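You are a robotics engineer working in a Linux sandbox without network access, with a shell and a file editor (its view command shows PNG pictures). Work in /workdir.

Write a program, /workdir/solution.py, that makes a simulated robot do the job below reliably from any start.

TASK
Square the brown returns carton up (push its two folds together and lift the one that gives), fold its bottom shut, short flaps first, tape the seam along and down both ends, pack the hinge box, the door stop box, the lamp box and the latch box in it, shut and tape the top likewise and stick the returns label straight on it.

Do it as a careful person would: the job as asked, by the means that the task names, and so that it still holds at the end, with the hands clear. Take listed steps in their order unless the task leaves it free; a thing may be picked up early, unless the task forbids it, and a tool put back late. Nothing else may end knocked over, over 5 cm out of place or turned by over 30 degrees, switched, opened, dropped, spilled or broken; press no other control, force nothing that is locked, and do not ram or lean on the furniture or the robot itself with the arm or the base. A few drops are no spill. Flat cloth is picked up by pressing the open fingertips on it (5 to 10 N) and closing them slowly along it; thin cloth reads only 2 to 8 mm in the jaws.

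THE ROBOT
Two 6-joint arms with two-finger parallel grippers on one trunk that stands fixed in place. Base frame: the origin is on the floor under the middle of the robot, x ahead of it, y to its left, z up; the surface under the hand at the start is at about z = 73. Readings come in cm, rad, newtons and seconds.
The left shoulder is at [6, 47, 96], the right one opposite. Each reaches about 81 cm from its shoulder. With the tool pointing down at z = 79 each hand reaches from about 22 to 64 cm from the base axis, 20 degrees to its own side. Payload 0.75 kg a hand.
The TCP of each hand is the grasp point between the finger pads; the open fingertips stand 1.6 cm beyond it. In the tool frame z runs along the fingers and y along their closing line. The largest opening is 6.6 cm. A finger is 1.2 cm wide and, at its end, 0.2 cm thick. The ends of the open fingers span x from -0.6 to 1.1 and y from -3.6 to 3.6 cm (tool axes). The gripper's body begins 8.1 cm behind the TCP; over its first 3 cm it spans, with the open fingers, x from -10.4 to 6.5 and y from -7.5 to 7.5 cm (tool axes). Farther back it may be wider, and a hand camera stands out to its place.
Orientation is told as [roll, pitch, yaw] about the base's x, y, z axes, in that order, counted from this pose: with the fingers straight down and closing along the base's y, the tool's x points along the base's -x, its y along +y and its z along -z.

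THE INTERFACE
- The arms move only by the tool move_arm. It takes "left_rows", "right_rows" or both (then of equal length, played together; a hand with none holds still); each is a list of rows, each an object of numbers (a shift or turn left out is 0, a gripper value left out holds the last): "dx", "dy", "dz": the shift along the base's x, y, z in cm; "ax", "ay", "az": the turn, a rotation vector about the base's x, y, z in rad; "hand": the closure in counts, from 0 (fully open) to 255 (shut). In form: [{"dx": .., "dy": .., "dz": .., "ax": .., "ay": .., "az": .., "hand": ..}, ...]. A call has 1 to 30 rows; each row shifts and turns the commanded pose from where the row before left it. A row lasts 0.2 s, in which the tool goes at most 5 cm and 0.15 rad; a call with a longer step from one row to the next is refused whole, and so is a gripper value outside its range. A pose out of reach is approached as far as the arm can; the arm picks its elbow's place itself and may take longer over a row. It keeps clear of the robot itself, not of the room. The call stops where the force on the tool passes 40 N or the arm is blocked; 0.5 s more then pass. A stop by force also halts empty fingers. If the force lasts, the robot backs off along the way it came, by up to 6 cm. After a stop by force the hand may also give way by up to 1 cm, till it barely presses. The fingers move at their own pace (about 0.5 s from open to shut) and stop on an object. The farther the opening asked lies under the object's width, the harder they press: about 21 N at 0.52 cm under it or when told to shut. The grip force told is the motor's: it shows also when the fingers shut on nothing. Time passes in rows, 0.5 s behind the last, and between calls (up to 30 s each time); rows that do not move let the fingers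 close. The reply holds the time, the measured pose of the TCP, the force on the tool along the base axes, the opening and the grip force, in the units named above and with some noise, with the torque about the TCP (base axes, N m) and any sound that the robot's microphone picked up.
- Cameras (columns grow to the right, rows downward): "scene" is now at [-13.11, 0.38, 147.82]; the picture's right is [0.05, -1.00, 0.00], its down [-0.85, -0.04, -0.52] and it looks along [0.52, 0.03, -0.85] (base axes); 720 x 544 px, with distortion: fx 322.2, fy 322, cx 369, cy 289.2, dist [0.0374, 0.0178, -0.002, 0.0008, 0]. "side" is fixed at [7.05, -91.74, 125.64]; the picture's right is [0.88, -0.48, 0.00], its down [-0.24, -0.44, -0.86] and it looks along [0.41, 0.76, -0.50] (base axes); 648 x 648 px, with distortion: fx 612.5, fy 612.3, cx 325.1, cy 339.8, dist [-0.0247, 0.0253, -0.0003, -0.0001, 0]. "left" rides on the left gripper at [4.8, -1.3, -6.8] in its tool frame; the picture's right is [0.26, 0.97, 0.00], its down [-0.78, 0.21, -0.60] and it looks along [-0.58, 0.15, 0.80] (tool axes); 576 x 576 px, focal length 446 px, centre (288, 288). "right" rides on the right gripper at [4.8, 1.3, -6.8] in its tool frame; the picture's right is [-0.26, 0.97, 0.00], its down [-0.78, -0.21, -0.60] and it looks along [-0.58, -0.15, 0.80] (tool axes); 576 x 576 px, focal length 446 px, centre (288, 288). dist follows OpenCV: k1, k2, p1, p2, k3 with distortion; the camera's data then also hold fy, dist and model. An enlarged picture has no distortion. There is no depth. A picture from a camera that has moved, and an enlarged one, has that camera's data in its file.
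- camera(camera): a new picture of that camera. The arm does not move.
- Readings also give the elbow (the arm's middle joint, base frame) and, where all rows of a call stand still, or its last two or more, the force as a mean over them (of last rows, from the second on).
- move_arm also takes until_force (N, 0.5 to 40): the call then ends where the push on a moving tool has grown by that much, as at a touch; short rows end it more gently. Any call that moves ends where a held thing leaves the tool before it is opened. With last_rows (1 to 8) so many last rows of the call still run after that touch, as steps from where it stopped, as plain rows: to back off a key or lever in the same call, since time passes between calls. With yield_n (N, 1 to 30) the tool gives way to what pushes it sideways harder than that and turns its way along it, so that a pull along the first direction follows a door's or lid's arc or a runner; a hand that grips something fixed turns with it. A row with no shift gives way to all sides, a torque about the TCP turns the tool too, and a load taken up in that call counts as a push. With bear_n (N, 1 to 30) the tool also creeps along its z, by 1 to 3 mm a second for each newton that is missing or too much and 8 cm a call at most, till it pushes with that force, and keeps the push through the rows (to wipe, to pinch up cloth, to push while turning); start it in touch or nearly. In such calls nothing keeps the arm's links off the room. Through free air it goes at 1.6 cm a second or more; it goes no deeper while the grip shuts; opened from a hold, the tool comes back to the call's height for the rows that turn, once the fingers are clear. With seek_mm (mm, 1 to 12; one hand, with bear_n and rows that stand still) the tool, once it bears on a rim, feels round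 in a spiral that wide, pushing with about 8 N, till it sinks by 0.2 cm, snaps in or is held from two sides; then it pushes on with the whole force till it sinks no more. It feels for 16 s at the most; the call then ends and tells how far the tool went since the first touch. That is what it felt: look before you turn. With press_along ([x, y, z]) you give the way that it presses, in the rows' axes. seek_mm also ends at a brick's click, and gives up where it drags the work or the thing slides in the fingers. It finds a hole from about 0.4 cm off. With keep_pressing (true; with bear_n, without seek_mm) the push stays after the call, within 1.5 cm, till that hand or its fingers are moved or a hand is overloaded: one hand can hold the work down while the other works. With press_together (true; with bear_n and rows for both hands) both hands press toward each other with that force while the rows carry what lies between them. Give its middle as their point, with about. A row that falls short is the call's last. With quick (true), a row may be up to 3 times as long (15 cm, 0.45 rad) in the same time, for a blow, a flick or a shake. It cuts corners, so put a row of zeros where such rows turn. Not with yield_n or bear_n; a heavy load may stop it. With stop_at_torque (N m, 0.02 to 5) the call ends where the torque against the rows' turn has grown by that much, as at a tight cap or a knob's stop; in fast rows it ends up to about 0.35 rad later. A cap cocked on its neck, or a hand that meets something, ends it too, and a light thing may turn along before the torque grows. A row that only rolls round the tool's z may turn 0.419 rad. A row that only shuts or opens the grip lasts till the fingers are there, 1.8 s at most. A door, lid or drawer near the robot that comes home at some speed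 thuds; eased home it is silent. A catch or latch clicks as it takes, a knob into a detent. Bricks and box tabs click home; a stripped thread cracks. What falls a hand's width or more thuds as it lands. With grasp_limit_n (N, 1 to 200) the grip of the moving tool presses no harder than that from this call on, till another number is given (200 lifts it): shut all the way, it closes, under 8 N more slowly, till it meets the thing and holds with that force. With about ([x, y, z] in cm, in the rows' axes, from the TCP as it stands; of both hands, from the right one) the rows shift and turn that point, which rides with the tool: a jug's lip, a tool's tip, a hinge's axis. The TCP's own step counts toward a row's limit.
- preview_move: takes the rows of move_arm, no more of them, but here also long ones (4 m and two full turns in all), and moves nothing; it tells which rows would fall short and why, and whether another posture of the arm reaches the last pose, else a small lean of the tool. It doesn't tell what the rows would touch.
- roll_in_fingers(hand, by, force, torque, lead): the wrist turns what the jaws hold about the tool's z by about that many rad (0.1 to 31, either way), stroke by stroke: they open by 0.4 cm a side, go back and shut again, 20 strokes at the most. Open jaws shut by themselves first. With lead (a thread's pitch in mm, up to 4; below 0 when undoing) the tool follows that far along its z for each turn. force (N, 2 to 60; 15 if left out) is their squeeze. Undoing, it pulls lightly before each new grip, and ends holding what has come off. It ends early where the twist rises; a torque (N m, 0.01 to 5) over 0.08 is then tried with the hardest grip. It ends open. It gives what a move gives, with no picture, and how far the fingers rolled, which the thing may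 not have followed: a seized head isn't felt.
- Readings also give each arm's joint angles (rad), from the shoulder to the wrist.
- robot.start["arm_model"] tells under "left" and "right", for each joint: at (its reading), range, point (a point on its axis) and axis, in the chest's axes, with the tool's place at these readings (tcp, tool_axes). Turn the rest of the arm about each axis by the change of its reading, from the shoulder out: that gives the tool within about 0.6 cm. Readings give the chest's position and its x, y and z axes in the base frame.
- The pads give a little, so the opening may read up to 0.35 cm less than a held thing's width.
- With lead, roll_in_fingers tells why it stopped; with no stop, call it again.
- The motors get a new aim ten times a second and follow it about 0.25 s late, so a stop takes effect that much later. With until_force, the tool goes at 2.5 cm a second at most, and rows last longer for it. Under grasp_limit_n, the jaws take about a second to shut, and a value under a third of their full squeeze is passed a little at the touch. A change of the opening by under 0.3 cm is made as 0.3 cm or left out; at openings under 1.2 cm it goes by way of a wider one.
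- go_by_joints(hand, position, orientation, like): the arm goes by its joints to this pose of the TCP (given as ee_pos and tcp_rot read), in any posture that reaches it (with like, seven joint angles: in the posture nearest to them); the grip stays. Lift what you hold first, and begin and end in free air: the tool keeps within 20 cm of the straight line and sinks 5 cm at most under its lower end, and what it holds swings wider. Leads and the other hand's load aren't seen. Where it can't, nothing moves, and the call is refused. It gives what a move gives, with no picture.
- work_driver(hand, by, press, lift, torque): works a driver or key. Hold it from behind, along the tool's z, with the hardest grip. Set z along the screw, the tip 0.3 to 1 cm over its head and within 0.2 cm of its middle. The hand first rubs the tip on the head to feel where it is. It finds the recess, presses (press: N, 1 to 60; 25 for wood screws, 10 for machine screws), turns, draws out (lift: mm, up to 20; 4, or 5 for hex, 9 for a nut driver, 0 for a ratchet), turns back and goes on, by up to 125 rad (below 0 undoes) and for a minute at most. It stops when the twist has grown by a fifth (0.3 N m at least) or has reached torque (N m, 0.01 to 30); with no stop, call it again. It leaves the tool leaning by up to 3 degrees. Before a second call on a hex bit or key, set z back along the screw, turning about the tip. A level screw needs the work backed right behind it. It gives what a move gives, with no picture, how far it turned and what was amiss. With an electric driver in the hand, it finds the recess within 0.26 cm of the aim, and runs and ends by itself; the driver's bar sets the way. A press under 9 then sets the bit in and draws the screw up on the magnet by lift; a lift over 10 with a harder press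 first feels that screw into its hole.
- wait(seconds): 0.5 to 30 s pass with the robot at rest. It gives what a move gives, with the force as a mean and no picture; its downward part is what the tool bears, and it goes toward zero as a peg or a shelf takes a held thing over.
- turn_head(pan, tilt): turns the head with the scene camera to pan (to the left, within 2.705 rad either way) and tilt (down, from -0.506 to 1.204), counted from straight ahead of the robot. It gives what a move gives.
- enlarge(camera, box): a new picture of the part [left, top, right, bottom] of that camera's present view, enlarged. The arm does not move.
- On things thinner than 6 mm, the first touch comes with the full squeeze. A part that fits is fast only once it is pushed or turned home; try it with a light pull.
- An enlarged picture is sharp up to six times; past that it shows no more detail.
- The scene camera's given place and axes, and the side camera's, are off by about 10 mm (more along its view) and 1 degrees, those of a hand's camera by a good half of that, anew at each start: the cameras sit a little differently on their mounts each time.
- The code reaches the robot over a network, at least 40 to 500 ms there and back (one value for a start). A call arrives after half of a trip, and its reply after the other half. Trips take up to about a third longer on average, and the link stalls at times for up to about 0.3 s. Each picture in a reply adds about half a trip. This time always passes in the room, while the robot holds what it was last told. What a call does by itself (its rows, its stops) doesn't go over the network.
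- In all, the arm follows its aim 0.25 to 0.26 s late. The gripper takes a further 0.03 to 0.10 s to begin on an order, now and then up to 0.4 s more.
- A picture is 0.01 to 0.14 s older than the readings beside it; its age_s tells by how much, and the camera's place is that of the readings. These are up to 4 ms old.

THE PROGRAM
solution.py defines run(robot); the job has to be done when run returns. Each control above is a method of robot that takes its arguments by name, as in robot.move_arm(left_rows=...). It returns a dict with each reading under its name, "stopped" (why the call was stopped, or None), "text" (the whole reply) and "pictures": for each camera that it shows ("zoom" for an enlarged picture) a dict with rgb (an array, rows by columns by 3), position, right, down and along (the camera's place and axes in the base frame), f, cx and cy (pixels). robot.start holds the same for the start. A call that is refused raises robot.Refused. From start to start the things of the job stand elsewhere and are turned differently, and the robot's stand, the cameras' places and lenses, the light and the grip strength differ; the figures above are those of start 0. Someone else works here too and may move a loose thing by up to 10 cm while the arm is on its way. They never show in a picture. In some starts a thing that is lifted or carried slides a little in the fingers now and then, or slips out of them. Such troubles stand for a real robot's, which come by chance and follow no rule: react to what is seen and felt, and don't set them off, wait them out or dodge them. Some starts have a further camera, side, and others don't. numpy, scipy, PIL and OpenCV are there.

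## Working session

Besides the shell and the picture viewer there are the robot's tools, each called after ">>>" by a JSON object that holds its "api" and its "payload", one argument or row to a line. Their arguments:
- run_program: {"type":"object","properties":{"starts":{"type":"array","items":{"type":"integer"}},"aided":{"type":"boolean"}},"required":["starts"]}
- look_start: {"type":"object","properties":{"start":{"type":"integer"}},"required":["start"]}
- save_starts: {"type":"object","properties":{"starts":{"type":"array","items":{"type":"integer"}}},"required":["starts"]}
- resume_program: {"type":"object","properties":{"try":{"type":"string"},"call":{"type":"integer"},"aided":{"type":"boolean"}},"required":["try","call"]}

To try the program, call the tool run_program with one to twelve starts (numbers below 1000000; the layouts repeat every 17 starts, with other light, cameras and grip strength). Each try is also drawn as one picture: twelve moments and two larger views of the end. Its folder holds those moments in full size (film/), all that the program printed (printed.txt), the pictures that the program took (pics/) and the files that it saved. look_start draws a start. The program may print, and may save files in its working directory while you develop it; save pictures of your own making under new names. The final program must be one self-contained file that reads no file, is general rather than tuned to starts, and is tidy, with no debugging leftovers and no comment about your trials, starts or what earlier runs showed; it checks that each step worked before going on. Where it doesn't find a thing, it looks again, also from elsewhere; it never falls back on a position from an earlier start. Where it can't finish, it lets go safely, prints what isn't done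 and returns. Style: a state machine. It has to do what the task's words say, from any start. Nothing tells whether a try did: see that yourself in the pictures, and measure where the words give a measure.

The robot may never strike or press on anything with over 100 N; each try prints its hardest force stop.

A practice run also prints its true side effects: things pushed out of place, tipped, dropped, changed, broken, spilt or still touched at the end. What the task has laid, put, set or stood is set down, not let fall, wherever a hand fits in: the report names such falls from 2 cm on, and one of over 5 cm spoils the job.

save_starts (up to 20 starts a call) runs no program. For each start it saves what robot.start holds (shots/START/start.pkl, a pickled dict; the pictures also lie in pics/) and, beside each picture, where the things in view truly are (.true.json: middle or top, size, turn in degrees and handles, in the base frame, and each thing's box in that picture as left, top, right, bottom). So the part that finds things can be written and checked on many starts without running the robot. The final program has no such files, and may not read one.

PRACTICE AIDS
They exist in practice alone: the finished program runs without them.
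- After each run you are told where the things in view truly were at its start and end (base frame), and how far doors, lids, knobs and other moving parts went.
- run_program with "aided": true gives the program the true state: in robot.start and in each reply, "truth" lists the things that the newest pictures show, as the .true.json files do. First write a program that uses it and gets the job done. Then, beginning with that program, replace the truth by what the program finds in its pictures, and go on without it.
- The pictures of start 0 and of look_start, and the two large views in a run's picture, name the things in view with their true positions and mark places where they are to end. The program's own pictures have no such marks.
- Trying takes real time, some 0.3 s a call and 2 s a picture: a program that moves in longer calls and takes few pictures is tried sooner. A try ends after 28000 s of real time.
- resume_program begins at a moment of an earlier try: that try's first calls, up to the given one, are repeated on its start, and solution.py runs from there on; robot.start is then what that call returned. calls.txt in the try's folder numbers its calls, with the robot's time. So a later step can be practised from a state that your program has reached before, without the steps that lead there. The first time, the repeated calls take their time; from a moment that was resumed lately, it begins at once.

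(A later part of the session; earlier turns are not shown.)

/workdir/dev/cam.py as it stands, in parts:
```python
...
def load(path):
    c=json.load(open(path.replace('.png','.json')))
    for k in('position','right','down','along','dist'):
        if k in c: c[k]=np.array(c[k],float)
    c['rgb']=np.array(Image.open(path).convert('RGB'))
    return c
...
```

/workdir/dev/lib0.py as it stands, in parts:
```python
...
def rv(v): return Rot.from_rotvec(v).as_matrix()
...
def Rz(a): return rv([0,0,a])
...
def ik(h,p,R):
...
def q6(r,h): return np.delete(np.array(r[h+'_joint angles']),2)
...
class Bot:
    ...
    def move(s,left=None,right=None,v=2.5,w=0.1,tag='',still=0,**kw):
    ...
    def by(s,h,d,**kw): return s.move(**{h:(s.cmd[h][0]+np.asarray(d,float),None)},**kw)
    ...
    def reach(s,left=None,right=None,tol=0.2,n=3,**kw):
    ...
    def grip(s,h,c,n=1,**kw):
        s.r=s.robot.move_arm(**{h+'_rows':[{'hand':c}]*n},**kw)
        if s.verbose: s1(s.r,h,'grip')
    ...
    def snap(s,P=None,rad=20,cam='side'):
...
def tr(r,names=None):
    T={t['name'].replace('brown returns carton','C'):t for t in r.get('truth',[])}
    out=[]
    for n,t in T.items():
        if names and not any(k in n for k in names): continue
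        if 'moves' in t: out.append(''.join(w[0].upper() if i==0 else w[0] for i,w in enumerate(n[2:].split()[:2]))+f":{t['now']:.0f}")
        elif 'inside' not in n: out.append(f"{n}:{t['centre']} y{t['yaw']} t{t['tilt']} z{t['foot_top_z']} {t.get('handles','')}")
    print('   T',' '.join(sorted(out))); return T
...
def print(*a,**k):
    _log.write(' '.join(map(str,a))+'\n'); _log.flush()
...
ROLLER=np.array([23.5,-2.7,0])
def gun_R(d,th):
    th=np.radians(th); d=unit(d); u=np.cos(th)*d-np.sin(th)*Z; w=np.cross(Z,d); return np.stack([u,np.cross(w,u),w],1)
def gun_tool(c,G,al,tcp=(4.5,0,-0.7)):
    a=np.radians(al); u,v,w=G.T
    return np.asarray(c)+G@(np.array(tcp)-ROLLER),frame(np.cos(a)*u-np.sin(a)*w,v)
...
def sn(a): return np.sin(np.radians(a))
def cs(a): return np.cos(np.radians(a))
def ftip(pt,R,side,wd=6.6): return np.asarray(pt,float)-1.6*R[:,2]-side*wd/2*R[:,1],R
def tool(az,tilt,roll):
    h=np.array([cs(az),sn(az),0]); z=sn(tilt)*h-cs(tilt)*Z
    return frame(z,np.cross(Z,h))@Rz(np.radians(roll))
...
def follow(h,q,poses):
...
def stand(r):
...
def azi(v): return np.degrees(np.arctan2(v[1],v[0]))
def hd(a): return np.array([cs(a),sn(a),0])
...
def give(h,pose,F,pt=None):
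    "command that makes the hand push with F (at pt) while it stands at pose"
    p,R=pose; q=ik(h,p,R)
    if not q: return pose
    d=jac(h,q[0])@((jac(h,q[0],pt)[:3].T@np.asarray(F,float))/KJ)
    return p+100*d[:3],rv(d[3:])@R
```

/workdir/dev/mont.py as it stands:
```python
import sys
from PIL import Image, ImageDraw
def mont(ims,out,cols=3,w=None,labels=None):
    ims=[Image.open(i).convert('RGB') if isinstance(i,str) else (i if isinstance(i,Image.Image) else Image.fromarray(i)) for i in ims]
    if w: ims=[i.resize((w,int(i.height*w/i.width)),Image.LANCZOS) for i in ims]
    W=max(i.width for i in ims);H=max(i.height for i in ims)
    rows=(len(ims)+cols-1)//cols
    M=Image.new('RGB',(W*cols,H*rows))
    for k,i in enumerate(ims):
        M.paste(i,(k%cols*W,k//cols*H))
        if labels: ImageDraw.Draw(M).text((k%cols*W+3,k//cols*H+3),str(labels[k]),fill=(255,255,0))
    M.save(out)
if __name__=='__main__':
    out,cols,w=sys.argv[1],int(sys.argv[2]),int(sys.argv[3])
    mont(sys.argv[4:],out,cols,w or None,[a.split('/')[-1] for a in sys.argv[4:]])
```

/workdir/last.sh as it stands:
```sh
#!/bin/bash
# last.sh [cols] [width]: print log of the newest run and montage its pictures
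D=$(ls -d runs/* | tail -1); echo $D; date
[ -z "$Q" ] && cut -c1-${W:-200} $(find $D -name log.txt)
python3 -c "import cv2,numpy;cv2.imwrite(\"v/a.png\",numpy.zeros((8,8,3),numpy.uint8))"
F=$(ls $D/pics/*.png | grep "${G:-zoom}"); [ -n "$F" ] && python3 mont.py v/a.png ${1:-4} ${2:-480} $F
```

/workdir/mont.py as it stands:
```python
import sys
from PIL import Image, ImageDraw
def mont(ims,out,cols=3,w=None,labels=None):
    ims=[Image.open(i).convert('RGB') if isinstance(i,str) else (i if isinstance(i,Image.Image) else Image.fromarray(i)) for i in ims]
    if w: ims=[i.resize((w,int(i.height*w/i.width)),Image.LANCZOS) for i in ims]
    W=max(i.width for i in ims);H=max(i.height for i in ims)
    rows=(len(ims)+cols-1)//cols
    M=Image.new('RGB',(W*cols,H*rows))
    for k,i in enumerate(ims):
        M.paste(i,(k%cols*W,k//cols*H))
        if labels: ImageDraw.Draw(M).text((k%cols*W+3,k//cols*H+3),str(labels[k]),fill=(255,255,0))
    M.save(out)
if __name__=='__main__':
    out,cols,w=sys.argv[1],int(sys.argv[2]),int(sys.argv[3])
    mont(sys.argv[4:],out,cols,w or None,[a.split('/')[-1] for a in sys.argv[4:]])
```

>>> {"api": "resume_program", "payload": {
  "try": "035_start14",
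  "call": 129,
  "aided": true
}}

```text
start 14: the program ran to its end; ended at 177 s after 36 calls; force stops 0; side effects: returns carton is still touched; returns carton left bottom is still touched; picture: runs/038_start14/film.png
truly, at the start (base frame, cm): brown returns carton middle [42.0, -11.8, 73.2], turned -90.0 degrees; hinge box middle [32.9, 24.1, 74.9], turned -95.0 degrees; brown returns carton inside top [37.5, -11.8, 81.8], turned -90.0 degrees; door stop box middle [31.9, 13.9, 75.4], turned -95.0 degrees; lamp box middle [40.7, 23.3, 76.3], turned -95.0 degrees; latch box middle [39.9, 13.1, 75.1], turned -95.0 degrees; returns label middle [51.9, 15.7, 80.5], turned -90.0 degrees; brown returns carton left bottom flap middle [33.0, -8.3, 73.9], turned to 0.0 degrees (shut 90.0, open 0.0); brown returns carton front bottom flap middle [32.6, -11.8, 73.2], turned to 0.0 degrees (shut 90.0, open 0.0); brown returns carton left wall middle [42.0, -8.3, 73.9], turned to 2.0 degrees (shut 90.0, open 0.0); brown returns carton back bottom flap middle [32.6, -28.8, 74.2], turned to 0.0 degrees (shut 90.0, open 0.0); brown returns carton back wall middle [42.0, -28.8, 74.2], turned to 178.0 degrees (shut 90.0, open 0.0); brown returns carton left top flap middle [51.0, -8.3, 73.9], turned to 0.0 degrees (shut 90.0, open 0.0); brown returns carton front top flap middle [51.4, -11.8, 73.2], turned to 0.0 degrees (shut 90.0, open 0.0); brown returns carton right bottom flap middle [33.0, -32.3, 73.5], turned to -0.0 degrees (shut 90.0, open 0.0); spares tray middle [36.4, 18.5, 73.6], turned -95.0 degrees
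truly, at the end (base frame, cm): brown returns carton middle [21.2, -24.7, 86.2], turned -86.0 degrees; hinge box middle [32.9, 24.1, 74.9], turned -95.0 degrees; brown returns carton inside top [29.7, -24.1, 90.9], turned -86.0 degrees; door stop box middle [31.9, 13.9, 75.4], turned -95.0 degrees; lamp box middle [40.7, 23.3, 76.3], turned -95.0 degrees; latch box middle [39.9, 13.1, 75.1], turned -95.0 degrees; returns label middle [51.9, 15.7, 80.5], turned -90.0 degrees; brown returns carton left bottom flap middle [29.3, -16.0, 89.8], turned to 108.2 degrees (shut 90.0, open 0.0); brown returns carton back bottom flap middle [36.4, -23.5, 95.5], turned to 26.8 degrees (shut 90.0, open 0.0); brown returns carton front bottom flap middle [21.5, -24.6, 95.6], turned to 6.7 degrees (shut 90.0, open 0.0); brown returns carton left wall middle [29.1, -11.9, 86.4], turned to 90.6 degrees (shut 90.0, open 0.0); brown returns carton right bottom flap middle [30.2, -31.9, 91.5], turned to 85.8 degrees (shut 90.0, open 0.0); brown returns carton left top flap middle [29.3, -11.9, 77.4], turned to 1.0 degrees (shut 90.0, open 0.0); brown returns carton front top flap middle [21.2, -24.7, 76.9], turned to -3.0 degrees (shut 90.0, open 0.0); brown returns carton back wall middle [38.5, -23.4, 86.7], turned to 89.4 degrees (shut 90.0, open 0.0); brown returns carton right wall middle [30.6, -36.2, 86.5], turned to 90.6 degrees (shut 90.0, open 0.0)
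truly, parts that move: brown returns carton left bottom flap turns from 90 (shut) to 0 (open) degrees: 0 at the start, 0 to 108.8 on the way, 108.2 at the end; brown returns carton front bottom flap turns from 90 (shut) to 0 (open) degrees: 0 at the start, -0.5 to 17.2 on the way, 6.7 at the end; brown returns carton left wall turns from 90 (shut) to 0 (open) degrees: 2 at the start, 2 to 90.6 on the way, 90.6 at the end; brown returns carton back bottom flap turns from 90 (shut) to 0 (open) degrees: 0 at the start, -6.6 to 56.4 on the way, 26.8 at the end; brown returns carton back wall turns from 90 (shut) to 0 (open) degrees: 178 at the start, 89.4 to 178 on the way, 89.4 at the end; brown returns carton left top flap turns from 90 (shut) to 0 (open) degrees: 0 at the start, -1 to 2.4 on the way, 1 at the end; brown returns carton front top flap turns from 90 (shut) to 0 (open) degrees: 0 at the start, -3 to 1.6 on the way, -3 at the end; brown returns carton right bottom flap turns from 90 (shut) to 0 (open) degrees: -0 at the start, -0 to 114.5 on the way, 85.8 at the end
```

```bash
cd /workdir; ./last.sh 4 360 | tail -n +9
```

```text
 t=155.5 r p[46.18, -20.41, 101.38] r[-0.047, -0.897, 0.456] F[3.1, 4.3, 13.0] T[-0.49, -0.27, 0.11] w6.57 g0.0 
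 t=157.4 r p[41.86, -22.25, 100.46] r[-0.045, -0.897, 0.452] F[-0.2, 1.6, 16.0] T[-0.54, -0.17, 0.01] w6.57 g0.0 
   T Bb:29 Bt:4 Bw:91 C:[29.1, -27.5, 86.6] y-67.0 t90 z[81.6, 91.7]  Fb:-0 Ft:-2 Lb:109 Lt:-1 Lw:89 Rb:87 Rw:89
 t=158.9 r p[39.62, -23.43, 97.16] r[-0.031, -0.823, 0.428] F[4.1, 4.4, 4.3] T[-0.08, -0.16, 0.11] w6.57 g0.1 
   T Bb:56 Bt:2 Bw:90 C:[28.7, -27.7, 86.6] y-68.0 t90 z[81.6, 91.7]  Fb:-0 Ft:0 Lb:109 Lt:-1 Lw:90 Rb:88 Rw:90
 t=160.7 r p[37.7, -24.48, 93.97] r[-0.023, -0.375, 0.408] F[-3.2, -3.6, 1.4] T[0.13, 0.1, -0.08] w6.57 g0.0 
   T Bb:38 Bt:-2 Bw:89 C:[19.4, -26.1, 86.2] y-83.0 t88 z[81.1, 91.3]  Fb:-0 Ft:1 Lb:105 Lt:2 Lw:91 Rb:86 Rw:91
 t=162.0 r p[38.16, -24.38, 93.39] r[-0.017, -0.148, 0.4] F[-2.4, -4.8, 14.2] T[0.43, 0.24, 0.01] w6.52 g0.0 
   T Bb:27 Bt:-2 Bw:90 C:[19.3, -25.9, 86.2] y-83.0 t89 z[81.2, 91.3]  Fb:-0 Ft:1 Lb:106 Lt:1 Lw:90 Rb:86 Rw:90
 t=163.8 l p[27.92, -12.97, 100.17] r[0.016, -1.038, -1.164] F[3.5, -9.4, -0.3] T[0.08, 0.01, -0.03] w0.0 g22.3 
grip t=165.8 l p[28.04, -12.89, 100.13] r[0.026, -1.039, -1.168] F[1.8, -1.1, 0.2] T[0.18, -0.01, 0.04] w6.59 g0.2 
 t=167.3 l p[19.97, -18.31, 103.16] r[-0.004, -1.012, -1.436] F[-2.9, 9.2, -2.2] T[-0.04, -0.01, 0.07] w6.59 g0.0 
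 reach1 [0.13 0.05 0.03] t=169.2 l p[19.91, -18.33, 97.98] r[-0.004, -1.028, -1.442] F[1.4, -1.9, 3.3] T[0.11, 0.07, -0.02] w6.59 g0.0 
   T Bb:26 Bt:-2 Bw:91 C:[19.2, -25.7, 86.2] y-83.0 t89 z[81.2, 91.3]  Fb:-0 Lb:83 Lw:89 Rb:86 Rt:-1 Rw:89
 t=171.4 l p[23.01, -18.05, 97.58] r[-0.037, -1.019, -1.43] F[-12.8, 8.4, 7.5] T[-0.12, 0.29, -0.12] w6.59 g0.5 
   T Bb:27 Bt:1 Bw:91 C:[19.6, -25.7, 86.2] y-83.0 t89 z[81.2, 91.3]  Fb:17 Lb:83 Lw:89 Rb:86 Rt:-1 Rw:89
 t=173.5 l p[21.85, -18.62, 93.04] r[-0.066, -1.005, -1.475] F[-8.8, -3.8, 10.6] T[-0.03, 0.5, -0.13] w6.59 g0.6 
   T Bb:27 Bt:4 Bw:91 C:[19.8, -25.2, 86.2] y-84.0 t88 z[81.1, 91.3]  Fb:10 Lb:84 Lt:1 Lw:89 Rb:86 Rw:89
 t=174.7 l p[21.75, -18.03, 90.17] r[-0.051, -0.96, -1.499] F[-6.8, -1.8, 7.3] T[0.02, -0.05, 0.0] w6.59 g0.2 
   T Bb:28 Bt:5 Bw:91 C:[19.8, -25.1, 86.2] y-85.0 t88 z[81.1, 91.3]  Fb:7 Ft:1 Lb:108 Lt:1 Lw:89 Rb:86
 t=176.4 r p[37.63, -25.99, 103.33] r[-0.032, -0.079, 0.412] F[-0.8, 1.0, -3.6] T[-0.04, -0.04, -0.08] w6.57 g0.0 
   T Bb:27 Bw:89 C:[21.2, -24.7, 86.2] y-86.0 t89 z[81.2, 91.3]  Fb:7 Ft:-3 Lb:108 Lt:1 Lw:91 Rb:86 Rw:91
```

View /workdir/v/a.png

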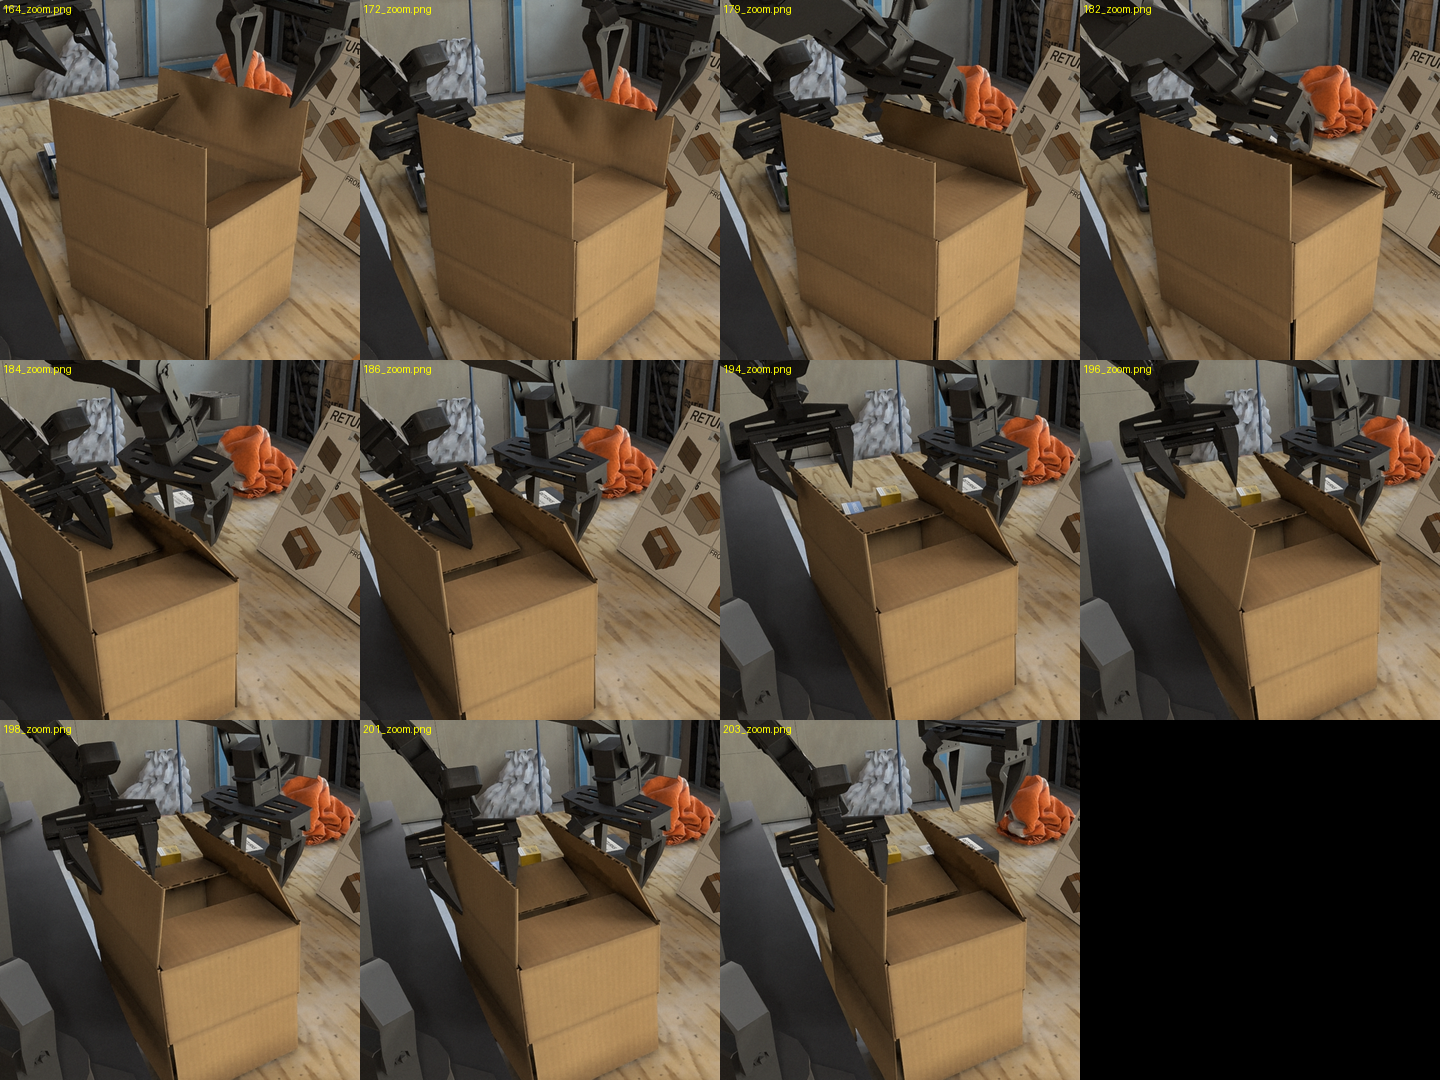

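```bash
cd /workdir
cat > dev/e1.py <<'E'
def run(robot):
    b=Bot(robot); b.snap()
    def see():
        global Cc,e,m,az
        L,A,R_,B,th,e,m=stand(robot.camera(camera='scene')); Cc=(L+R_)/2; az=azi(e)
    P=lambda s,t,z:Cc+s*e+t*m+(91.6+z)*Z
    look=lambda:tr(b.snap(Cc+92*Z,22),['C'])
    see()
    lp=lambda s,t,z:ftip(P(s,t,z),tool(az,60,0),-1)
    an=lambda a,t=-9.6,r=4.5:lp(-12+r*sn(a)-.7*cs(a),t,-.35+r*cs(a)+.7*sn(a))
    GL=lambda p,H,V:give('left',p,H*m-V*Z)
    b.move(left=lp(-16,-9.6,7))
    b.reach(left=an(25))
    b.move(left=[GL(an(a),0,f) for a,f in((50,3),(70,5),(90,7),(100,8))],v=1); look()
    b.move(left=GL(an(100,-8.7),5,8),v=1)
    rp=lambda t,z,ro=0:ftip(P(-3.5,t,z),rv(np.radians(ro)*e)@tool(az+180,18,0),1)
    GR=lambda p,H,V:give('right',p,-H*m-V*Z)
    b.move(right=[(b.cmd['right'][0]+[0,-3,3],None),rp(11,13)])
    b.reach(right=rp(10.8,5.5)); look()
    b.move(right=[GR(rp(t,z),H,V) for t,z,H,V in((8.5,5.5,8,0),(5,5,10,2))],left=[GL(an(100,-8.7),H,8) for H in(8,9)],v=1); look()
    b.move(right=[GR(rp(t,z),H,V) for t,z,H,V in((2.6,3.6,7,4),(2.2,1.5,4,6))],left=[GL(an(100,-8.7),H,8) for H in(5,1)],v=1); look()
    b.move(right=[GR(rp(2.4,.2,-10),0,12)],v=1); look()
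    b.move(left=[GL(an(100,-9.6),-3,4),an(60),lp(-7.5,-9.8,6)]); look()
    see()
    b.reach(left=lp(-6.5,-9.8,5.8))
    b.move(left=[GL(lp(-6.5,t,z),H,V) for t,z,H,V in((-8.5,5.8,8,0),(-5.3,5.3,12,2))],right=[GR(rp(2.4,.2,-10),H,12) for H in(3,6)],v=1); look()
    b.move(left=[GL(lp(-6.5,t,z),H,V) for t,z,H,V in((-3.3,3.6,10,4),(-3.3,1.5,6,7))],right=[GR(rp(2.4,.2,-10),H,12) for H in(4,2)],v=1); look()
    b.move(left=GL(lp(-6.5,-3.3,.6),3,18),v=1); look()
    b.by('right',[0,-2,12]); look()
E
cat dev/lib0.py dev/e1.py > solution.py; cat > dev/t1.py <<'E'
from geo import *
Cc=np.array([36.7,-24.4,0]); e=hd(-66); m=hd(24); az=-66
P=lambda s,t,z:Cc+s*e+t*m+(91.6+z)*Z
rp=lambda t,z,ro=0:ftip(P(-3.5,t,z),rv(np.radians(ro)*e)@tool(az+180,18,0),1)
for p in(rp(11,13),rp(10.8,5.5),rp(2.4,.2,-10)):
    print(ik('right',*p)[:1],[((p[0]+1.6*p[1][:,2]+s*3.3*p[1][:,1]-P(0,0,0))@np.stack([e,m,Z],1)) for s in(1,-1)])
E
python3 dev/t1.py
```

```text
[array([ 0.52,  0.67,  0.59,  0.32,  1.84, -1.38])] [array([-3.5, 11. , 13. ]), array([-3.5, 17.6, 13. ])]
[array([ 0.52,  0.59,  0.99,  0.31,  1.54, -1.48])] [array([-3.5, 10.8,  5.5]), array([-3.5, 17.4,  5.5])]
[array([ 0.53,  0.44,  1.44,  0.34,  1.41, -1.52])] [array([-3.5,  2.4,  0.2]), array([-3.5 ,  8.9 , -0.95])]
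```

>>> {"api": "resume_program", "payload": {
  "try": "035_start14",
  "call": 129,
  "aided": true
}}

```text
start 14: the program ran to its end; ended at 179 s after 37 calls; force stops 0; side effects: returns carton left bottom is still touched; returns carton back bottom is still touched; picture: runs/039_start14/film.png
truly, at the start (base frame, cm): brown returns carton middle [42.0, -11.8, 73.2], turned -90.0 degrees; hinge box middle [32.9, 24.1, 74.9], turned -95.0 degrees; brown returns carton inside top [37.5, -11.8, 81.8], turned -90.0 degrees; door stop box middle [31.9, 13.9, 75.4], turned -95.0 degrees; lamp box middle [40.7, 23.3, 76.3], turned -95.0 degrees; latch box middle [39.9, 13.1, 75.1], turned -95.0 degrees; returns label middle [51.9, 15.7, 80.5], turned -90.0 degrees; brown returns carton left bottom flap middle [33.0, -8.3, 73.9], turned to 0.0 degrees (shut 90.0, open 0.0); brown returns carton front bottom flap middle [32.6, -11.8, 73.2], turned to 0.0 degrees (shut 90.0, open 0.0); brown returns carton left wall middle [42.0, -8.3, 73.9], turned to 2.0 degrees (shut 90.0, open 0.0); brown returns carton back bottom flap middle [32.6, -28.8, 74.2], turned to 0.0 degrees (shut 90.0, open 0.0); brown returns carton back wall middle [42.0, -28.8, 74.2], turned to 178.0 degrees (shut 90.0, open 0.0); brown returns carton left top flap middle [51.0, -8.3, 73.9], turned to 0.0 degrees (shut 90.0, open 0.0); brown returns carton front top flap middle [51.4, -11.8, 73.2], turned to 0.0 degrees (shut 90.0, open 0.0); brown returns carton right bottom flap middle [33.0, -32.3, 73.5], turned to -0.0 degrees (shut 90.0, open 0.0); spares tray middle [36.4, 18.5, 73.6], turned -95.0 degrees
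truly, at the end (base frame, cm): brown returns carton middle [27.5, -27.8, 86.6], turned -73.0 degrees; hinge box middle [32.9, 24.1, 74.9], turned -95.0 degrees; door stop box middle [31.9, 13.9, 75.4], turned -95.0 degrees; lamp box middle [40.7, 23.3, 76.3], turned -95.0 degrees; latch box middle [39.9, 13.1, 75.1], turned -95.0 degrees; returns label middle [51.9, 15.7, 80.5], turned -90.0 degrees; brown returns carton left bottom flap middle [33.6, -17.6, 91.2], turned to 90.9 degrees (shut 90.0, open 0.0); brown returns carton left wall middle [32.2, -13.5, 86.6], turned to 91.3 degrees (shut 90.0, open 0.0); brown returns carton back bottom flap middle [39.9, -23.7, 91.7], turned to 90.3 degrees (shut 90.0, open 0.0); brown returns carton back wall middle [44.0, -22.4, 86.6], turned to 88.7 degrees (shut 90.0, open 0.0); brown returns carton front bottom flap middle [29.2, -27.3, 95.7], turned to 23.8 degrees (shut 90.0, open 0.0); brown returns carton right bottom flap middle [37.9, -32.7, 91.3], turned to 90.0 degrees (shut 90.0, open 0.0); brown returns carton left top flap middle [32.2, -13.4, 77.7], turned to -1.0 degrees (shut 90.0, open 0.0); brown returns carton front top flap middle [27.7, -27.8, 77.3], turned to 2.3 degrees (shut 90.0, open 0.0); brown returns carton right wall middle [39.3, -36.8, 86.6], turned to 91.3 degrees (shut 90.0, open 0.0); brown returns carton right top flap middle [39.2, -36.7, 77.7], turned to 0.9 degrees (shut 90.0, open 0.0)
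truly, parts that move: brown returns carton left bottom flap turns from 90 (shut) to 0 (open) degrees: 0 at the start, 0 to 110 on the way, 90.9 at the end; brown returns carton front bottom flap turns from 90 (shut) to 0 (open) degrees: 0 at the start, -0.5 to 55.2 on the way, 23.8 at the end; brown returns carton left wall turns from 90 (shut) to 0 (open) degrees: 2 at the start, 2 to 92.2 on the way, 91.3 at the end; brown returns carton back bottom flap turns from 90 (shut) to 0 (open) degrees: 0 at the start, -6.3 to 90.3 on the way, 90.3 at the end; brown returns carton back wall turns from 90 (shut) to 0 (open) degrees: 178 at the start, 87.8 to 178 on the way, 88.7 at the end; brown returns carton left top flap turns from 90 (shut) to 0 (open) degrees: 0 at the start, -1 to 0 on the way, -1 at the end; brown returns carton front top flap turns from 90 (shut) to 0 (open) degrees: 0 at the start, -1.6 to 2.9 on the way, 2.3 at the end; brown returns carton right bottom flap turns from 90 (shut) to 0 (open) degrees: -0 at the start, -0 to 114.5 on the way, 90 at the end
```

```bash
cd /workdir; ./last.sh 4 360
```

```text
runs/039_start14
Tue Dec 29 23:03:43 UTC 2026
 t=144.5 l p[24.2, -11.06, 100.37] r[-0.012, -1.063, -1.138] F[0.3, -1.0, 1.6] T[-0.05, -0.06, -0.05] w6.59 g0.1 
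 reach2 [ 0.27 -0.02 -0.09] t=148.1 l p[26.41, -15.82, 96.33] r[0.021, -1.045, -1.173] F[1.1, -1.3, 0.7] T[0.02, -0.07, 0.01] w6.59 g0.0 
 t=150.9 l p[27.18, -18.46, 91.18] r[0.035, -1.035, -1.19] F[-0.4, 0.9, 5.9] T[0.08, -0.21, -0.01] w6.59 g0.1 
   T Bb:-6 Bw:92 C:[28.8, -27.7, 86.6] y-66.0 t90 z[81.6, 91.7]  Fb:-0 Ft:1 Lb:108 Lt:-1 Lw:88 Rb:86 Rw:88
 t=152.4 l p[29.25, -17.77, 90.98] r[0.033, -1.028, -1.164] F[-2.8, -3.4, 4.9] T[0.2, -0.27, 0.13] w6.59 g0.1 
 t=156.7 r p[48.68, -16.06, 106.66] r[0.024, -0.351, 1.958] F[-11.9, -6.2, -5.9] T[-0.07, 0.01, -0.05] w6.57 g0.0 
 reach2 [ 0.08 -0.11 -0.31] t=160.4 r p[48.56, -16.04, 98.31] r[0.004, -0.358, 1.965] F[5.6, 1.2, 2.8] T[-0.02, 0.11, 0.12] w6.54 g0.1 
   T Bb:6 Bt:6 Bw:92 C:[29.5, -27.4, 86.6] y-66.0 t90 z[81.6, 91.7]  Fb:-0 Ft:-2 Lb:110 Lt:-1 Lw:88 Rb:86
 t=162.4 l p[28.48, -18.03, 91.02] r[0.058, -1.028, -1.21] F[-6.8, -2.7, 5.3] T[0.06, -0.18, -0.53] w6.59 g0.3 
 t=162.4 r p[43.04, -18.69, 98.06] r[0.046, -0.349, 1.962] F[13.8, 6.7, 3.2] T[-0.08, 0.07, 0.02] w6.47 g0.0 
   T Bb:37 Bt:1 Bw:88 C:[27.7, -28.0, 86.6] y-73.0 t90 z[81.6, 91.7]  Fb:-0 Ft:2 Lb:110 Lt:-1 Lw:92 Rb:86
 t=164.3 l p[28.42, -18.08, 91.08] r[0.044, -1.035, -1.19] F[0.2, -5.1, 4.8] T[0.13, -0.22, -0.13] w6.59 g0.1 
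 t=164.3 r p[40.2, -19.82, 95.04] r[0.035, -0.353, 1.969] F[4.0, 2.0, 6.5] T[-0.16, 0.23, -0.02] w6.57 g0.1 
   T Bb:76 Bt:1 Bw:88 C:[27.6, -28.0, 86.6] y-73.0 t90 z[81.6, 91.7]  Fb:-0 Ft:3 Lb:109 Lt:-1 Lw:92 Rb:88
 t=165.5 r p[40.72, -19.61, 93.93] r[0.182, -0.347, 1.92] F[-5.6, -5.1, 15.7] T[0.07, -0.28, 0.11] w6.54 g0.0 
   T Bb:81 Bt:4 Bw:88 C:[28.0, -27.8, 86.6] y-73.0 t90 z[81.6, 91.7]  Fb:-0 Ft:0 Lb:109 Lt:-1 Lw:92 Rb:89
 t=167.3 l p[27.17, -18.81, 96.25] r[0.016, -1.019, -1.173] F[-0.5, 0.5, -3.6] T[-0.12, -0.03, -0.01] w6.59 g0.1 
   T Bb:81 Bt:4 Bw:88 C:[28.1, -27.8, 86.6] y-73.0 t90 z[81.6, 91.7]  Fb:-0 Lb:90 Lt:-1 Lw:92 Rb:89 Rw:92
 reach2 [ 0.1  -0.02  0.  ] t=170.0 l p[27.92, -19.4, 98.2] r[0.002, -1.035, -1.281] F[-2.0, 6.2, -1.7] T[-0.12, -0.03, -0.01] w6.59 g0.1 
 t=173.2 l p[34.58, -17.21, 97.43] r[-0.009, -1.047, -1.229] F[-10.4, 6.6, 1.8] T[0.03, 0.17, 0.01] w6.59 g0.0 
 t=173.2 r p[40.45, -19.54, 93.93] r[0.178, -0.365, 1.831] F[8.4, 7.6, 14.5] T[0.18, -0.47, 0.26] w6.59 g0.8 
   T Bb:81 Bt:2 Bw:89 C:[27.8, -27.7, 86.6] y-73.0 t90 z[81.6, 91.7]  Fb:55 Lb:89 Lt:-1 Lw:91 Rb:89 Rw:91
 t=175.3 l p[37.93, -15.56, 93.54] r[-0.01, -1.048, -1.203] F[2.0, -0.6, 6.2] T[-0.09, 0.14, 0.02] w6.59 g0.1 
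 t=175.3 r p[40.11, -19.64, 93.95] r[0.192, -0.363, 1.826] F[-3.2, 3.8, 15.3] T[0.18, -0.37, 0.2] w6.54 g0.1 
   T Bb:84 Bt:-0 Bw:89 C:[27.4, -27.9, 86.6] y-73.0 t90 z[81.6, 91.7]  Fb:24 Lb:90 Lt:-1 Lw:91 Rb:89 Rw:91
 t=176.9 l p[35.9, -16.43, 92.47] r[0.038, -1.038, -1.294] F[-2.1, 3.9, 16.2] T[-0.08, -0.53, -0.01] w6.59 g0.0 
   T Bb:90 Bt:-0 Bw:89 C:[27.4, -27.9, 86.6] y-73.0 t90 z[81.6, 91.7]  Fb:24 Lb:91 Lt:-1 Lw:91 Rb:90 Rw:91
 t=178.6 r p[40.35, -23.22, 103.2] r[0.262, -0.319, 1.784] F[0.0, -0.5, -3.7] T[0.03, -0.05, 0.06] w6.57 g0.1 
   T Bb:90 Bt:0 Bw:89 C:[27.5, -27.8, 86.6] y-73.0 t90 z[81.6, 91.7]  Fb:24 Ft:2 Lb:91 Lt:-1 Lw:91 Rb:90
```

View /workdir/v/a.png

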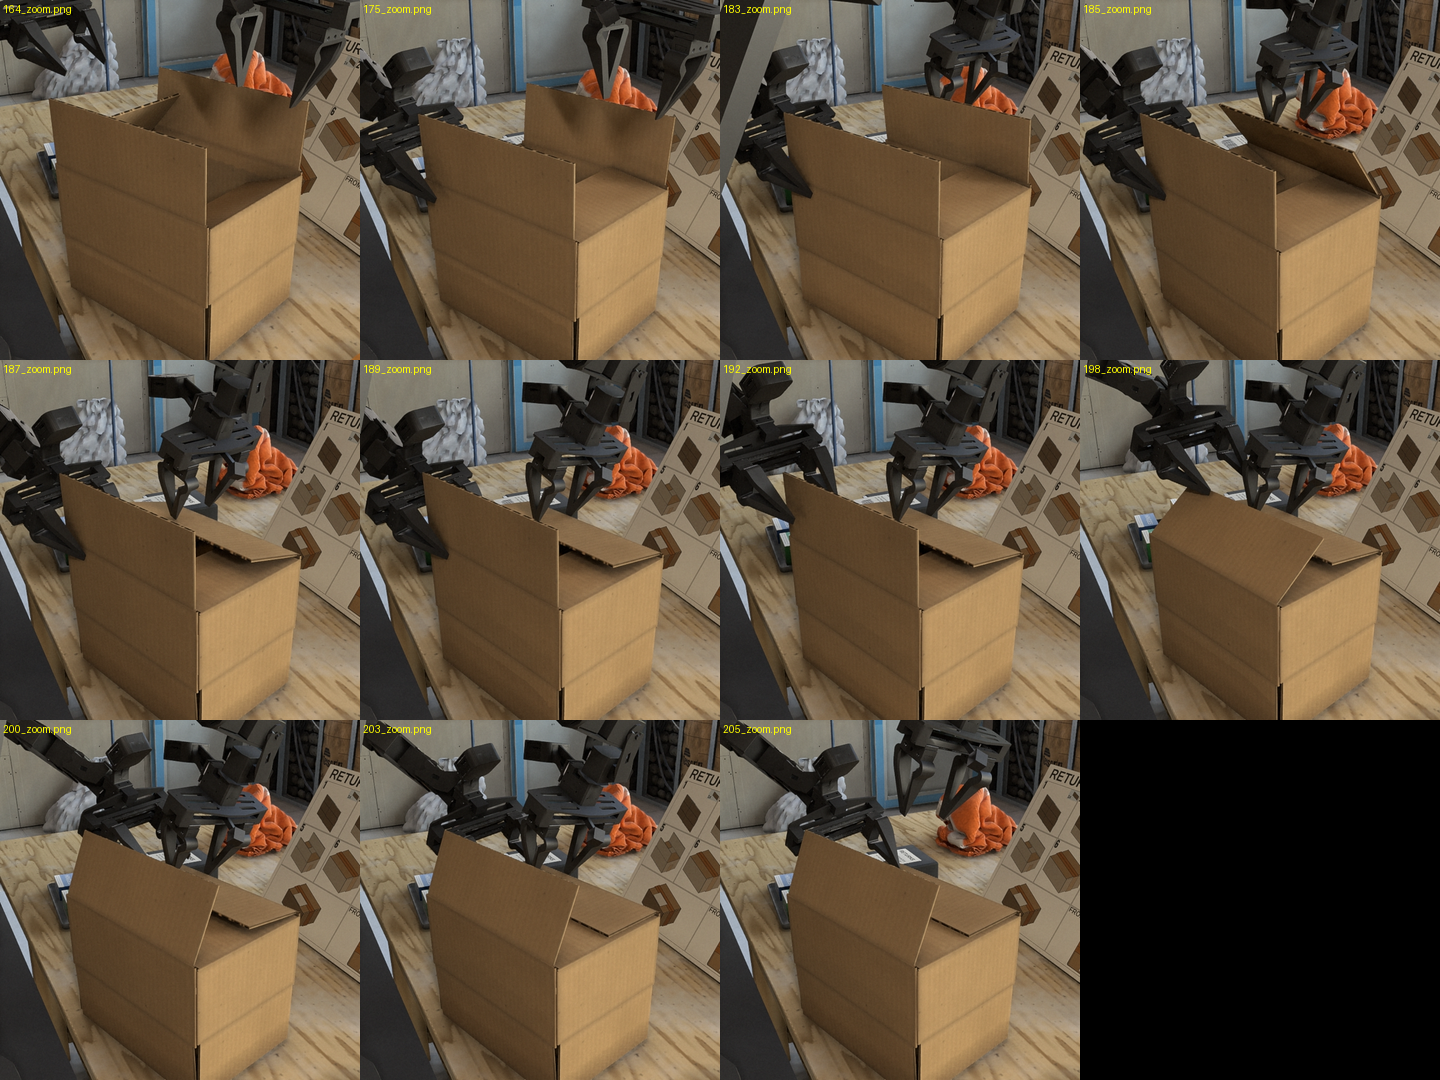

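```bash
cd /workdir
sed -n '/^def run/,$p' runs/006_start*/solution.py; grep -n "" runs/039_start14/calls.txt | awk '$2>165 && $2<174'; grep -l "gun" shots/14/pics/*.true.json; python3 - <<'E'
import json,glob
for f in glob.glob('shots/14/pics/*.true.json'):
    t=json.load(open(f))
    for x in (t if isinstance(t,list) else t['things']):
        if 'gun' in x['name']: print(f,x)
E
```

```text
def run(robot):
    b=Bot(robot); h='right'
    G=Rz(np.radians(17)); o=np.array([34.8,-68.9,75.9]); u,v,w=G.T
    b.go('left',[35,30,105],DOWN)
    al=60
    p,R=gun_tool(o+G@ROLLER,G,al,(4.8,0,-0.4)); z=R[:,2]
    b.go(h,p-10*z,R)
    b.move(right=(p,R),v=1.5,still=2,tag='at')
    b.grip(h,255,3)
    b.by(h,[0,0,6],v=0.5,still=1,tag='lift')
    tr(b.snap(cam='right'),['gun'])
    b.by(h,[0,0,20],v=1.5,tag='lift')
    d=-X; c=np.array([50,-27,82.])
    P=lambda c,th: gun_tool(c,gun_R(d,th),al)
    print(ik(h,*P(c,105)))
    b.move(right=P(c,105),v=1.5,w=0.06,still=2,tag='up')
    tr(b.snap(c+[0,0,10],22),['gun']); b.snap(cam='right')
    b.move(right=P(c-[0,0,9],105),v=0.4,until_force=6,tag='touch')
    b.by(h,[0,0,-0.3],still=2,tag='press')
    tr(b.snap([48,-27,76],8),['gun'])
    for i in range(4):
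        b.by(h,d*4,v=0.4,still=0,tag='drag')
    tr(b.snap([42,-27,78],18),['gun','carton'])
    b.by(h,[0,0,5],v=0.4,tag='raise')
    tr(b.snap([42,-27,78],18),['gun','carton']);b.snap(cam='right')
151:151 165.5 s move_arm
152:152 165.5 s enlarge
153:153 167.3 s move_arm
154:154 167.4 s enlarge
155:155 167.5 s camera
156:156 168.5 s move_arm
157:157 169.2 s move_arm
158:158 170.0 s move_arm
159:159 173.2 s move_arm
160:160 173.2 s enlarge
```

```bash
cd /workdir; cat > dev/e1.py <<'E'
def run(robot):
    b=Bot(robot); b.snap()
    def see():
        global Cc,e,m,az
        L,A,R_,B,th,e,m=stand(robot.camera(camera='scene')); Cc=(L+R_)/2; az=azi(e)
    P=lambda s,t,z:Cc+s*e+t*m+(91.6+z)*Z
    look=lambda:tr(b.snap(Cc+92*Z,22),['C'])
    see()
    lp=lambda s,t,z:ftip(P(s,t,z),tool(az,60,0),-1)
    GL=lambda p,H,V:give('left',p,H*m-V*Z)
    b.by('right',[0,0,-1.5])
    b.move(left=[GL(lp(-6.5,t,z),H,V) for t,z,H,V in((-8.5,5.5,5,0),(-5.5,4.8,6,2))],v=1); look()
    b.move(left=[GL(lp(-6.5,t,z),H,V) for t,z,H,V in((-3.8,3,4,4),(-3.3,1.2,2,7))],v=1); look()
    b.move(left=GL(lp(-6.5,-3.3,.6),0,16),v=1); look()
    b.by('right',[0,-2,12]); look()
    robot.turn_head(pan=-.7,tilt=.95); T=tr(robot.camera(camera='scene'),['gun']); g=T['blue tape gun']; print(g)
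    G=Rz(np.radians(g['yaw'])); o=np.array(g['handles'][0]); print('local',(g['centre']-o)@G); o[2]=75.9
    robot.turn_head(pan=-.35,tilt=1.)
    h='right'; p,R=gun_tool(o+G@ROLLER,G,60,(4.8,0,-0.4)); z=R[:,2]
    b.by(h,[0,-22,0]); b.move(right=(p-10*z,R))
    b.reach(right=(p-4*z,R)); b.move(right=(b.cmd[h][0]+4*z,None),v=1.5,still=2,tag='at')
    b.grip(h,255,3)
    b.by(h,[0,0,6],v=0.5,still=1,tag='lift')
    b.by(h,[0,0,22],v=1.5,tag='lift')
    GP=lambda s,z,th:gun_tool(P(s,0,z),gun_R(-e,th),52)
    print(follow(h,q6(b.r,h),[GP(20,0,70),GP(13,-5,70),GP(13,1,70),GP(0,1,90)]))
    b.move(right=GP(20,0,70),v=1.5,w=.06)
    b.reach(right=GP(16,-5,70)); T=tr(b.snap(P(12,0,5),26),['gun']); b.snap(cam='right')
    g=T['blue tape gun']; print('nominal handle',P(16,0,-5)-gun_R(-e,70)@ROLLER)
E
cat dev/lib0.py dev/e1.py > solution.py
```

```text
(no output)
```

>>> {"api": "resume_program", "payload": {
  "try": "039_start14",
  "call": 158,
  "aided": true
}}

```text
start 14: the program crashed; ended at 180 s after 14 calls; force stops 0; side effects: returns carton is still touched; returns carton left bottom is still touched; picture: runs/040_start14/film.png
truly, at the start (base frame, cm): brown returns carton middle [42.0, -11.8, 73.2], turned -90.0 degrees; hinge box middle [32.9, 24.1, 74.9], turned -95.0 degrees; brown returns carton inside top [37.5, -11.8, 81.8], turned -90.0 degrees; door stop box middle [31.9, 13.9, 75.4], turned -95.0 degrees; lamp box middle [40.7, 23.3, 76.3], turned -95.0 degrees; latch box middle [39.9, 13.1, 75.1], turned -95.0 degrees; returns label middle [51.9, 15.7, 80.5], turned -90.0 degrees; brown returns carton left bottom flap middle [33.0, -8.3, 73.9], turned to 0.0 degrees (shut 90.0, open 0.0); brown returns carton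 front bottom flap middle [32.6, -11.8, 73.2], turned to 0.0 degrees (shut 90.0, open 0.0); brown returns carton left wall middle [42.0, -8.3, 73.9], turned to 2.0 degrees (shut 90.0, open 0.0); brown returns carton back bottom flap middle [32.6, -28.8, 74.2], turned to 0.0 degrees (shut 90.0, open 0.0); brown returns carton back wall middle [42.0, -28.8, 74.2], turned to 178.0 degrees (shut 90.0, open 0.0); brown returns carton left top flap middle [51.0, -8.3, 73.9], turned to 0.0 degrees (shut 90.0, open 0.0); brown returns carton front top flap middle [51.4, -11.8, 73.2], turned to 0.0 degrees (shut 90.0, open 0.0); brown returns carton right bottom flap middle [33.0, -32.3, 73.5], turned to -0.0 degrees (shut 90.0, open 0.0); spares tray middle [36.4, 18.5, 73.6], turned -95.0 degrees
truly, at the end (base frame, cm): brown returns carton middle [31.6, -26.2, 86.6], turned -76.0 degrees; hinge box middle [32.9, 24.1, 74.9], turned -95.0 degrees; door stop box middle [31.9, 13.9, 75.4], turned -95.0 degrees; lamp box middle [40.7, 23.3, 76.3], turned -95.0 degrees; latch box middle [39.9, 13.1, 75.1], turned -95.0 degrees; returns label middle [51.9, 15.7, 80.5], turned -90.0 degrees; brown returns carton left bottom flap middle [38.0, -16.2, 90.0], turned to 108.4 degrees (shut 90.0, open 0.0); brown returns carton left wall middle [37.0, -12.2, 86.6], turned to 90.1 degrees (shut 90.0, open 0.0); brown returns carton back bottom flap middle [45.3, -22.6, 94.6], turned to 48.8 degrees (shut 90.0, open 0.0); brown returns carton front bottom flap middle [32.0, -26.1, 96.0], turned to 5.6 degrees (shut 90.0, open 0.0); brown returns carton right bottom flap middle [42.0, -31.6, 91.5], turned to 87.1 degrees (shut 90.0, open 0.0); brown returns carton left top flap middle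 [36.9, -12.1, 77.7], turned to -1.0 degrees (shut 90.0, open 0.0); brown returns carton front top flap middle [31.5, -26.2, 77.3], turned to -1.6 degrees (shut 90.0, open 0.0); brown returns carton back wall middle [48.4, -21.8, 86.6], turned to 89.9 degrees (shut 90.0, open 0.0); brown returns carton right wall middle [43.1, -35.8, 86.6], turned to 90.1 degrees (shut 90.0, open 0.0); brown returns carton right top flap middle [43.0, -35.7, 77.7], turned to 0.9 degrees (shut 90.0, open 0.0)
truly, parts that move: brown returns carton left bottom flap turns from 90 (shut) to 0 (open) degrees: 0 at the start, 0 to 110 on the way, 108.4 at the end; brown returns carton front bottom flap turns from 90 (shut) to 0 (open) degrees: 0 at the start, -0.5 to 17.9 on the way, 5.6 at the end; brown returns carton left wall turns from 90 (shut) to 0 (open) degrees: 2 at the start, 2 to 92.2 on the way, 90.1 at the end; brown returns carton back bottom flap turns from 90 (shut) to 0 (open) degrees: 0 at the start, -6.3 to 85.3 on the way, 48.8 at the end; brown returns carton back wall turns from 90 (shut) to 0 (open) degrees: 178 at the start, 87.8 to 178 on the way, 89.9 at the end; brown returns carton left top flap turns from 90 (shut) to 0 (open) degrees: 0 at the start, -1 to 0 on the way, -1 at the end; brown returns carton front top flap turns from 90 (shut) to 0 (open) degrees: 0 at the start, -1.6 to 2.9 on the way, -1.6 at the end; brown returns carton right bottom flap turns from 90 (shut) to 0 (open) degrees: -0 at the start, -0 to 114.5 on the way, 87.1 at the end
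Traceback (most recent call last):
  File "solution.py", line 227, in run
    robot.turn_head(pan=-.7,tilt=.95); T=tr(robot.camera(camera='scene'),['gun']); g=T['blue tape gun']; print(g)
                                                                                     ~^^^^^^^^^^^^^^^^^
KeyError: 'blue tape gun'
```

```bash
cd /workdir; G='zoom\|right' ./last.sh 4 400
```

```text
runs/040_start14
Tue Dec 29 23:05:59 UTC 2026
 t=170.9 r p[41.54, -19.39, 93.74] r[0.146, -0.356, 1.925] F[3.3, -1.7, 25.0] T[0.05, -0.36, 0.14] w6.52 g0.1 
 t=173.3 l p[31.1, -18.61, 98.68] r[-0.009, -1.068, -1.274] F[-4.8, -3.1, 4.5] T[0.09, 0.21, -0.11] w6.59 g0.3 
   T Bb:85 Bt:9 Bw:88 C:[29.1, -27.4, 86.9] y-73.0 t91 z[81.9, 92.0]  Fb:11 Lb:90 Lt:-1 Lw:92 Rb:89 Rw:92
 t=175.2 l p[30.84, -18.91, 95.59] r[-0.045, -1.07, -1.276] F[-5.0, -4.4, 9.6] T[-0.06, 0.43, -0.15] w6.59 g0.2 
   T Bb:84 Bt:12 Bw:88 C:[29.3, -27.4, 86.6] y-73.0 t91 z[81.6, 91.7]  Fb:18 Lb:90 Lt:-1 Lw:92 Rb:89 Rw:92
 t=176.7 l p[29.65, -18.58, 91.58] r[-0.03, -1.009, -1.319] F[-5.1, -2.5, 8.5] T[0.18, -0.13, 0.16] w6.58 g0.0 
   T Bb:85 Bt:12 Bw:88 C:[29.4, -27.4, 86.6] y-73.0 t91 z[81.6, 91.7]  Fb:6 Ft:-1 Lb:97 Lt:-1 Lw:92 Rb:89
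 t=178.3 r p[40.55, -21.77, 101.49] r[0.249, -0.328, 1.904] F[-1.3, -0.4, -3.5] T[0.03, -0.07, 0.05] w6.57 g0.0 
   T Bb:49 Bw:90 C:[31.6, -26.2, 86.6] y-76.0 t90 z[81.6, 91.7]  Fb:6 Ft:-2 Lb:108 Lt:-1 Lw:90 Rb:87 Rw:90
   T 
```

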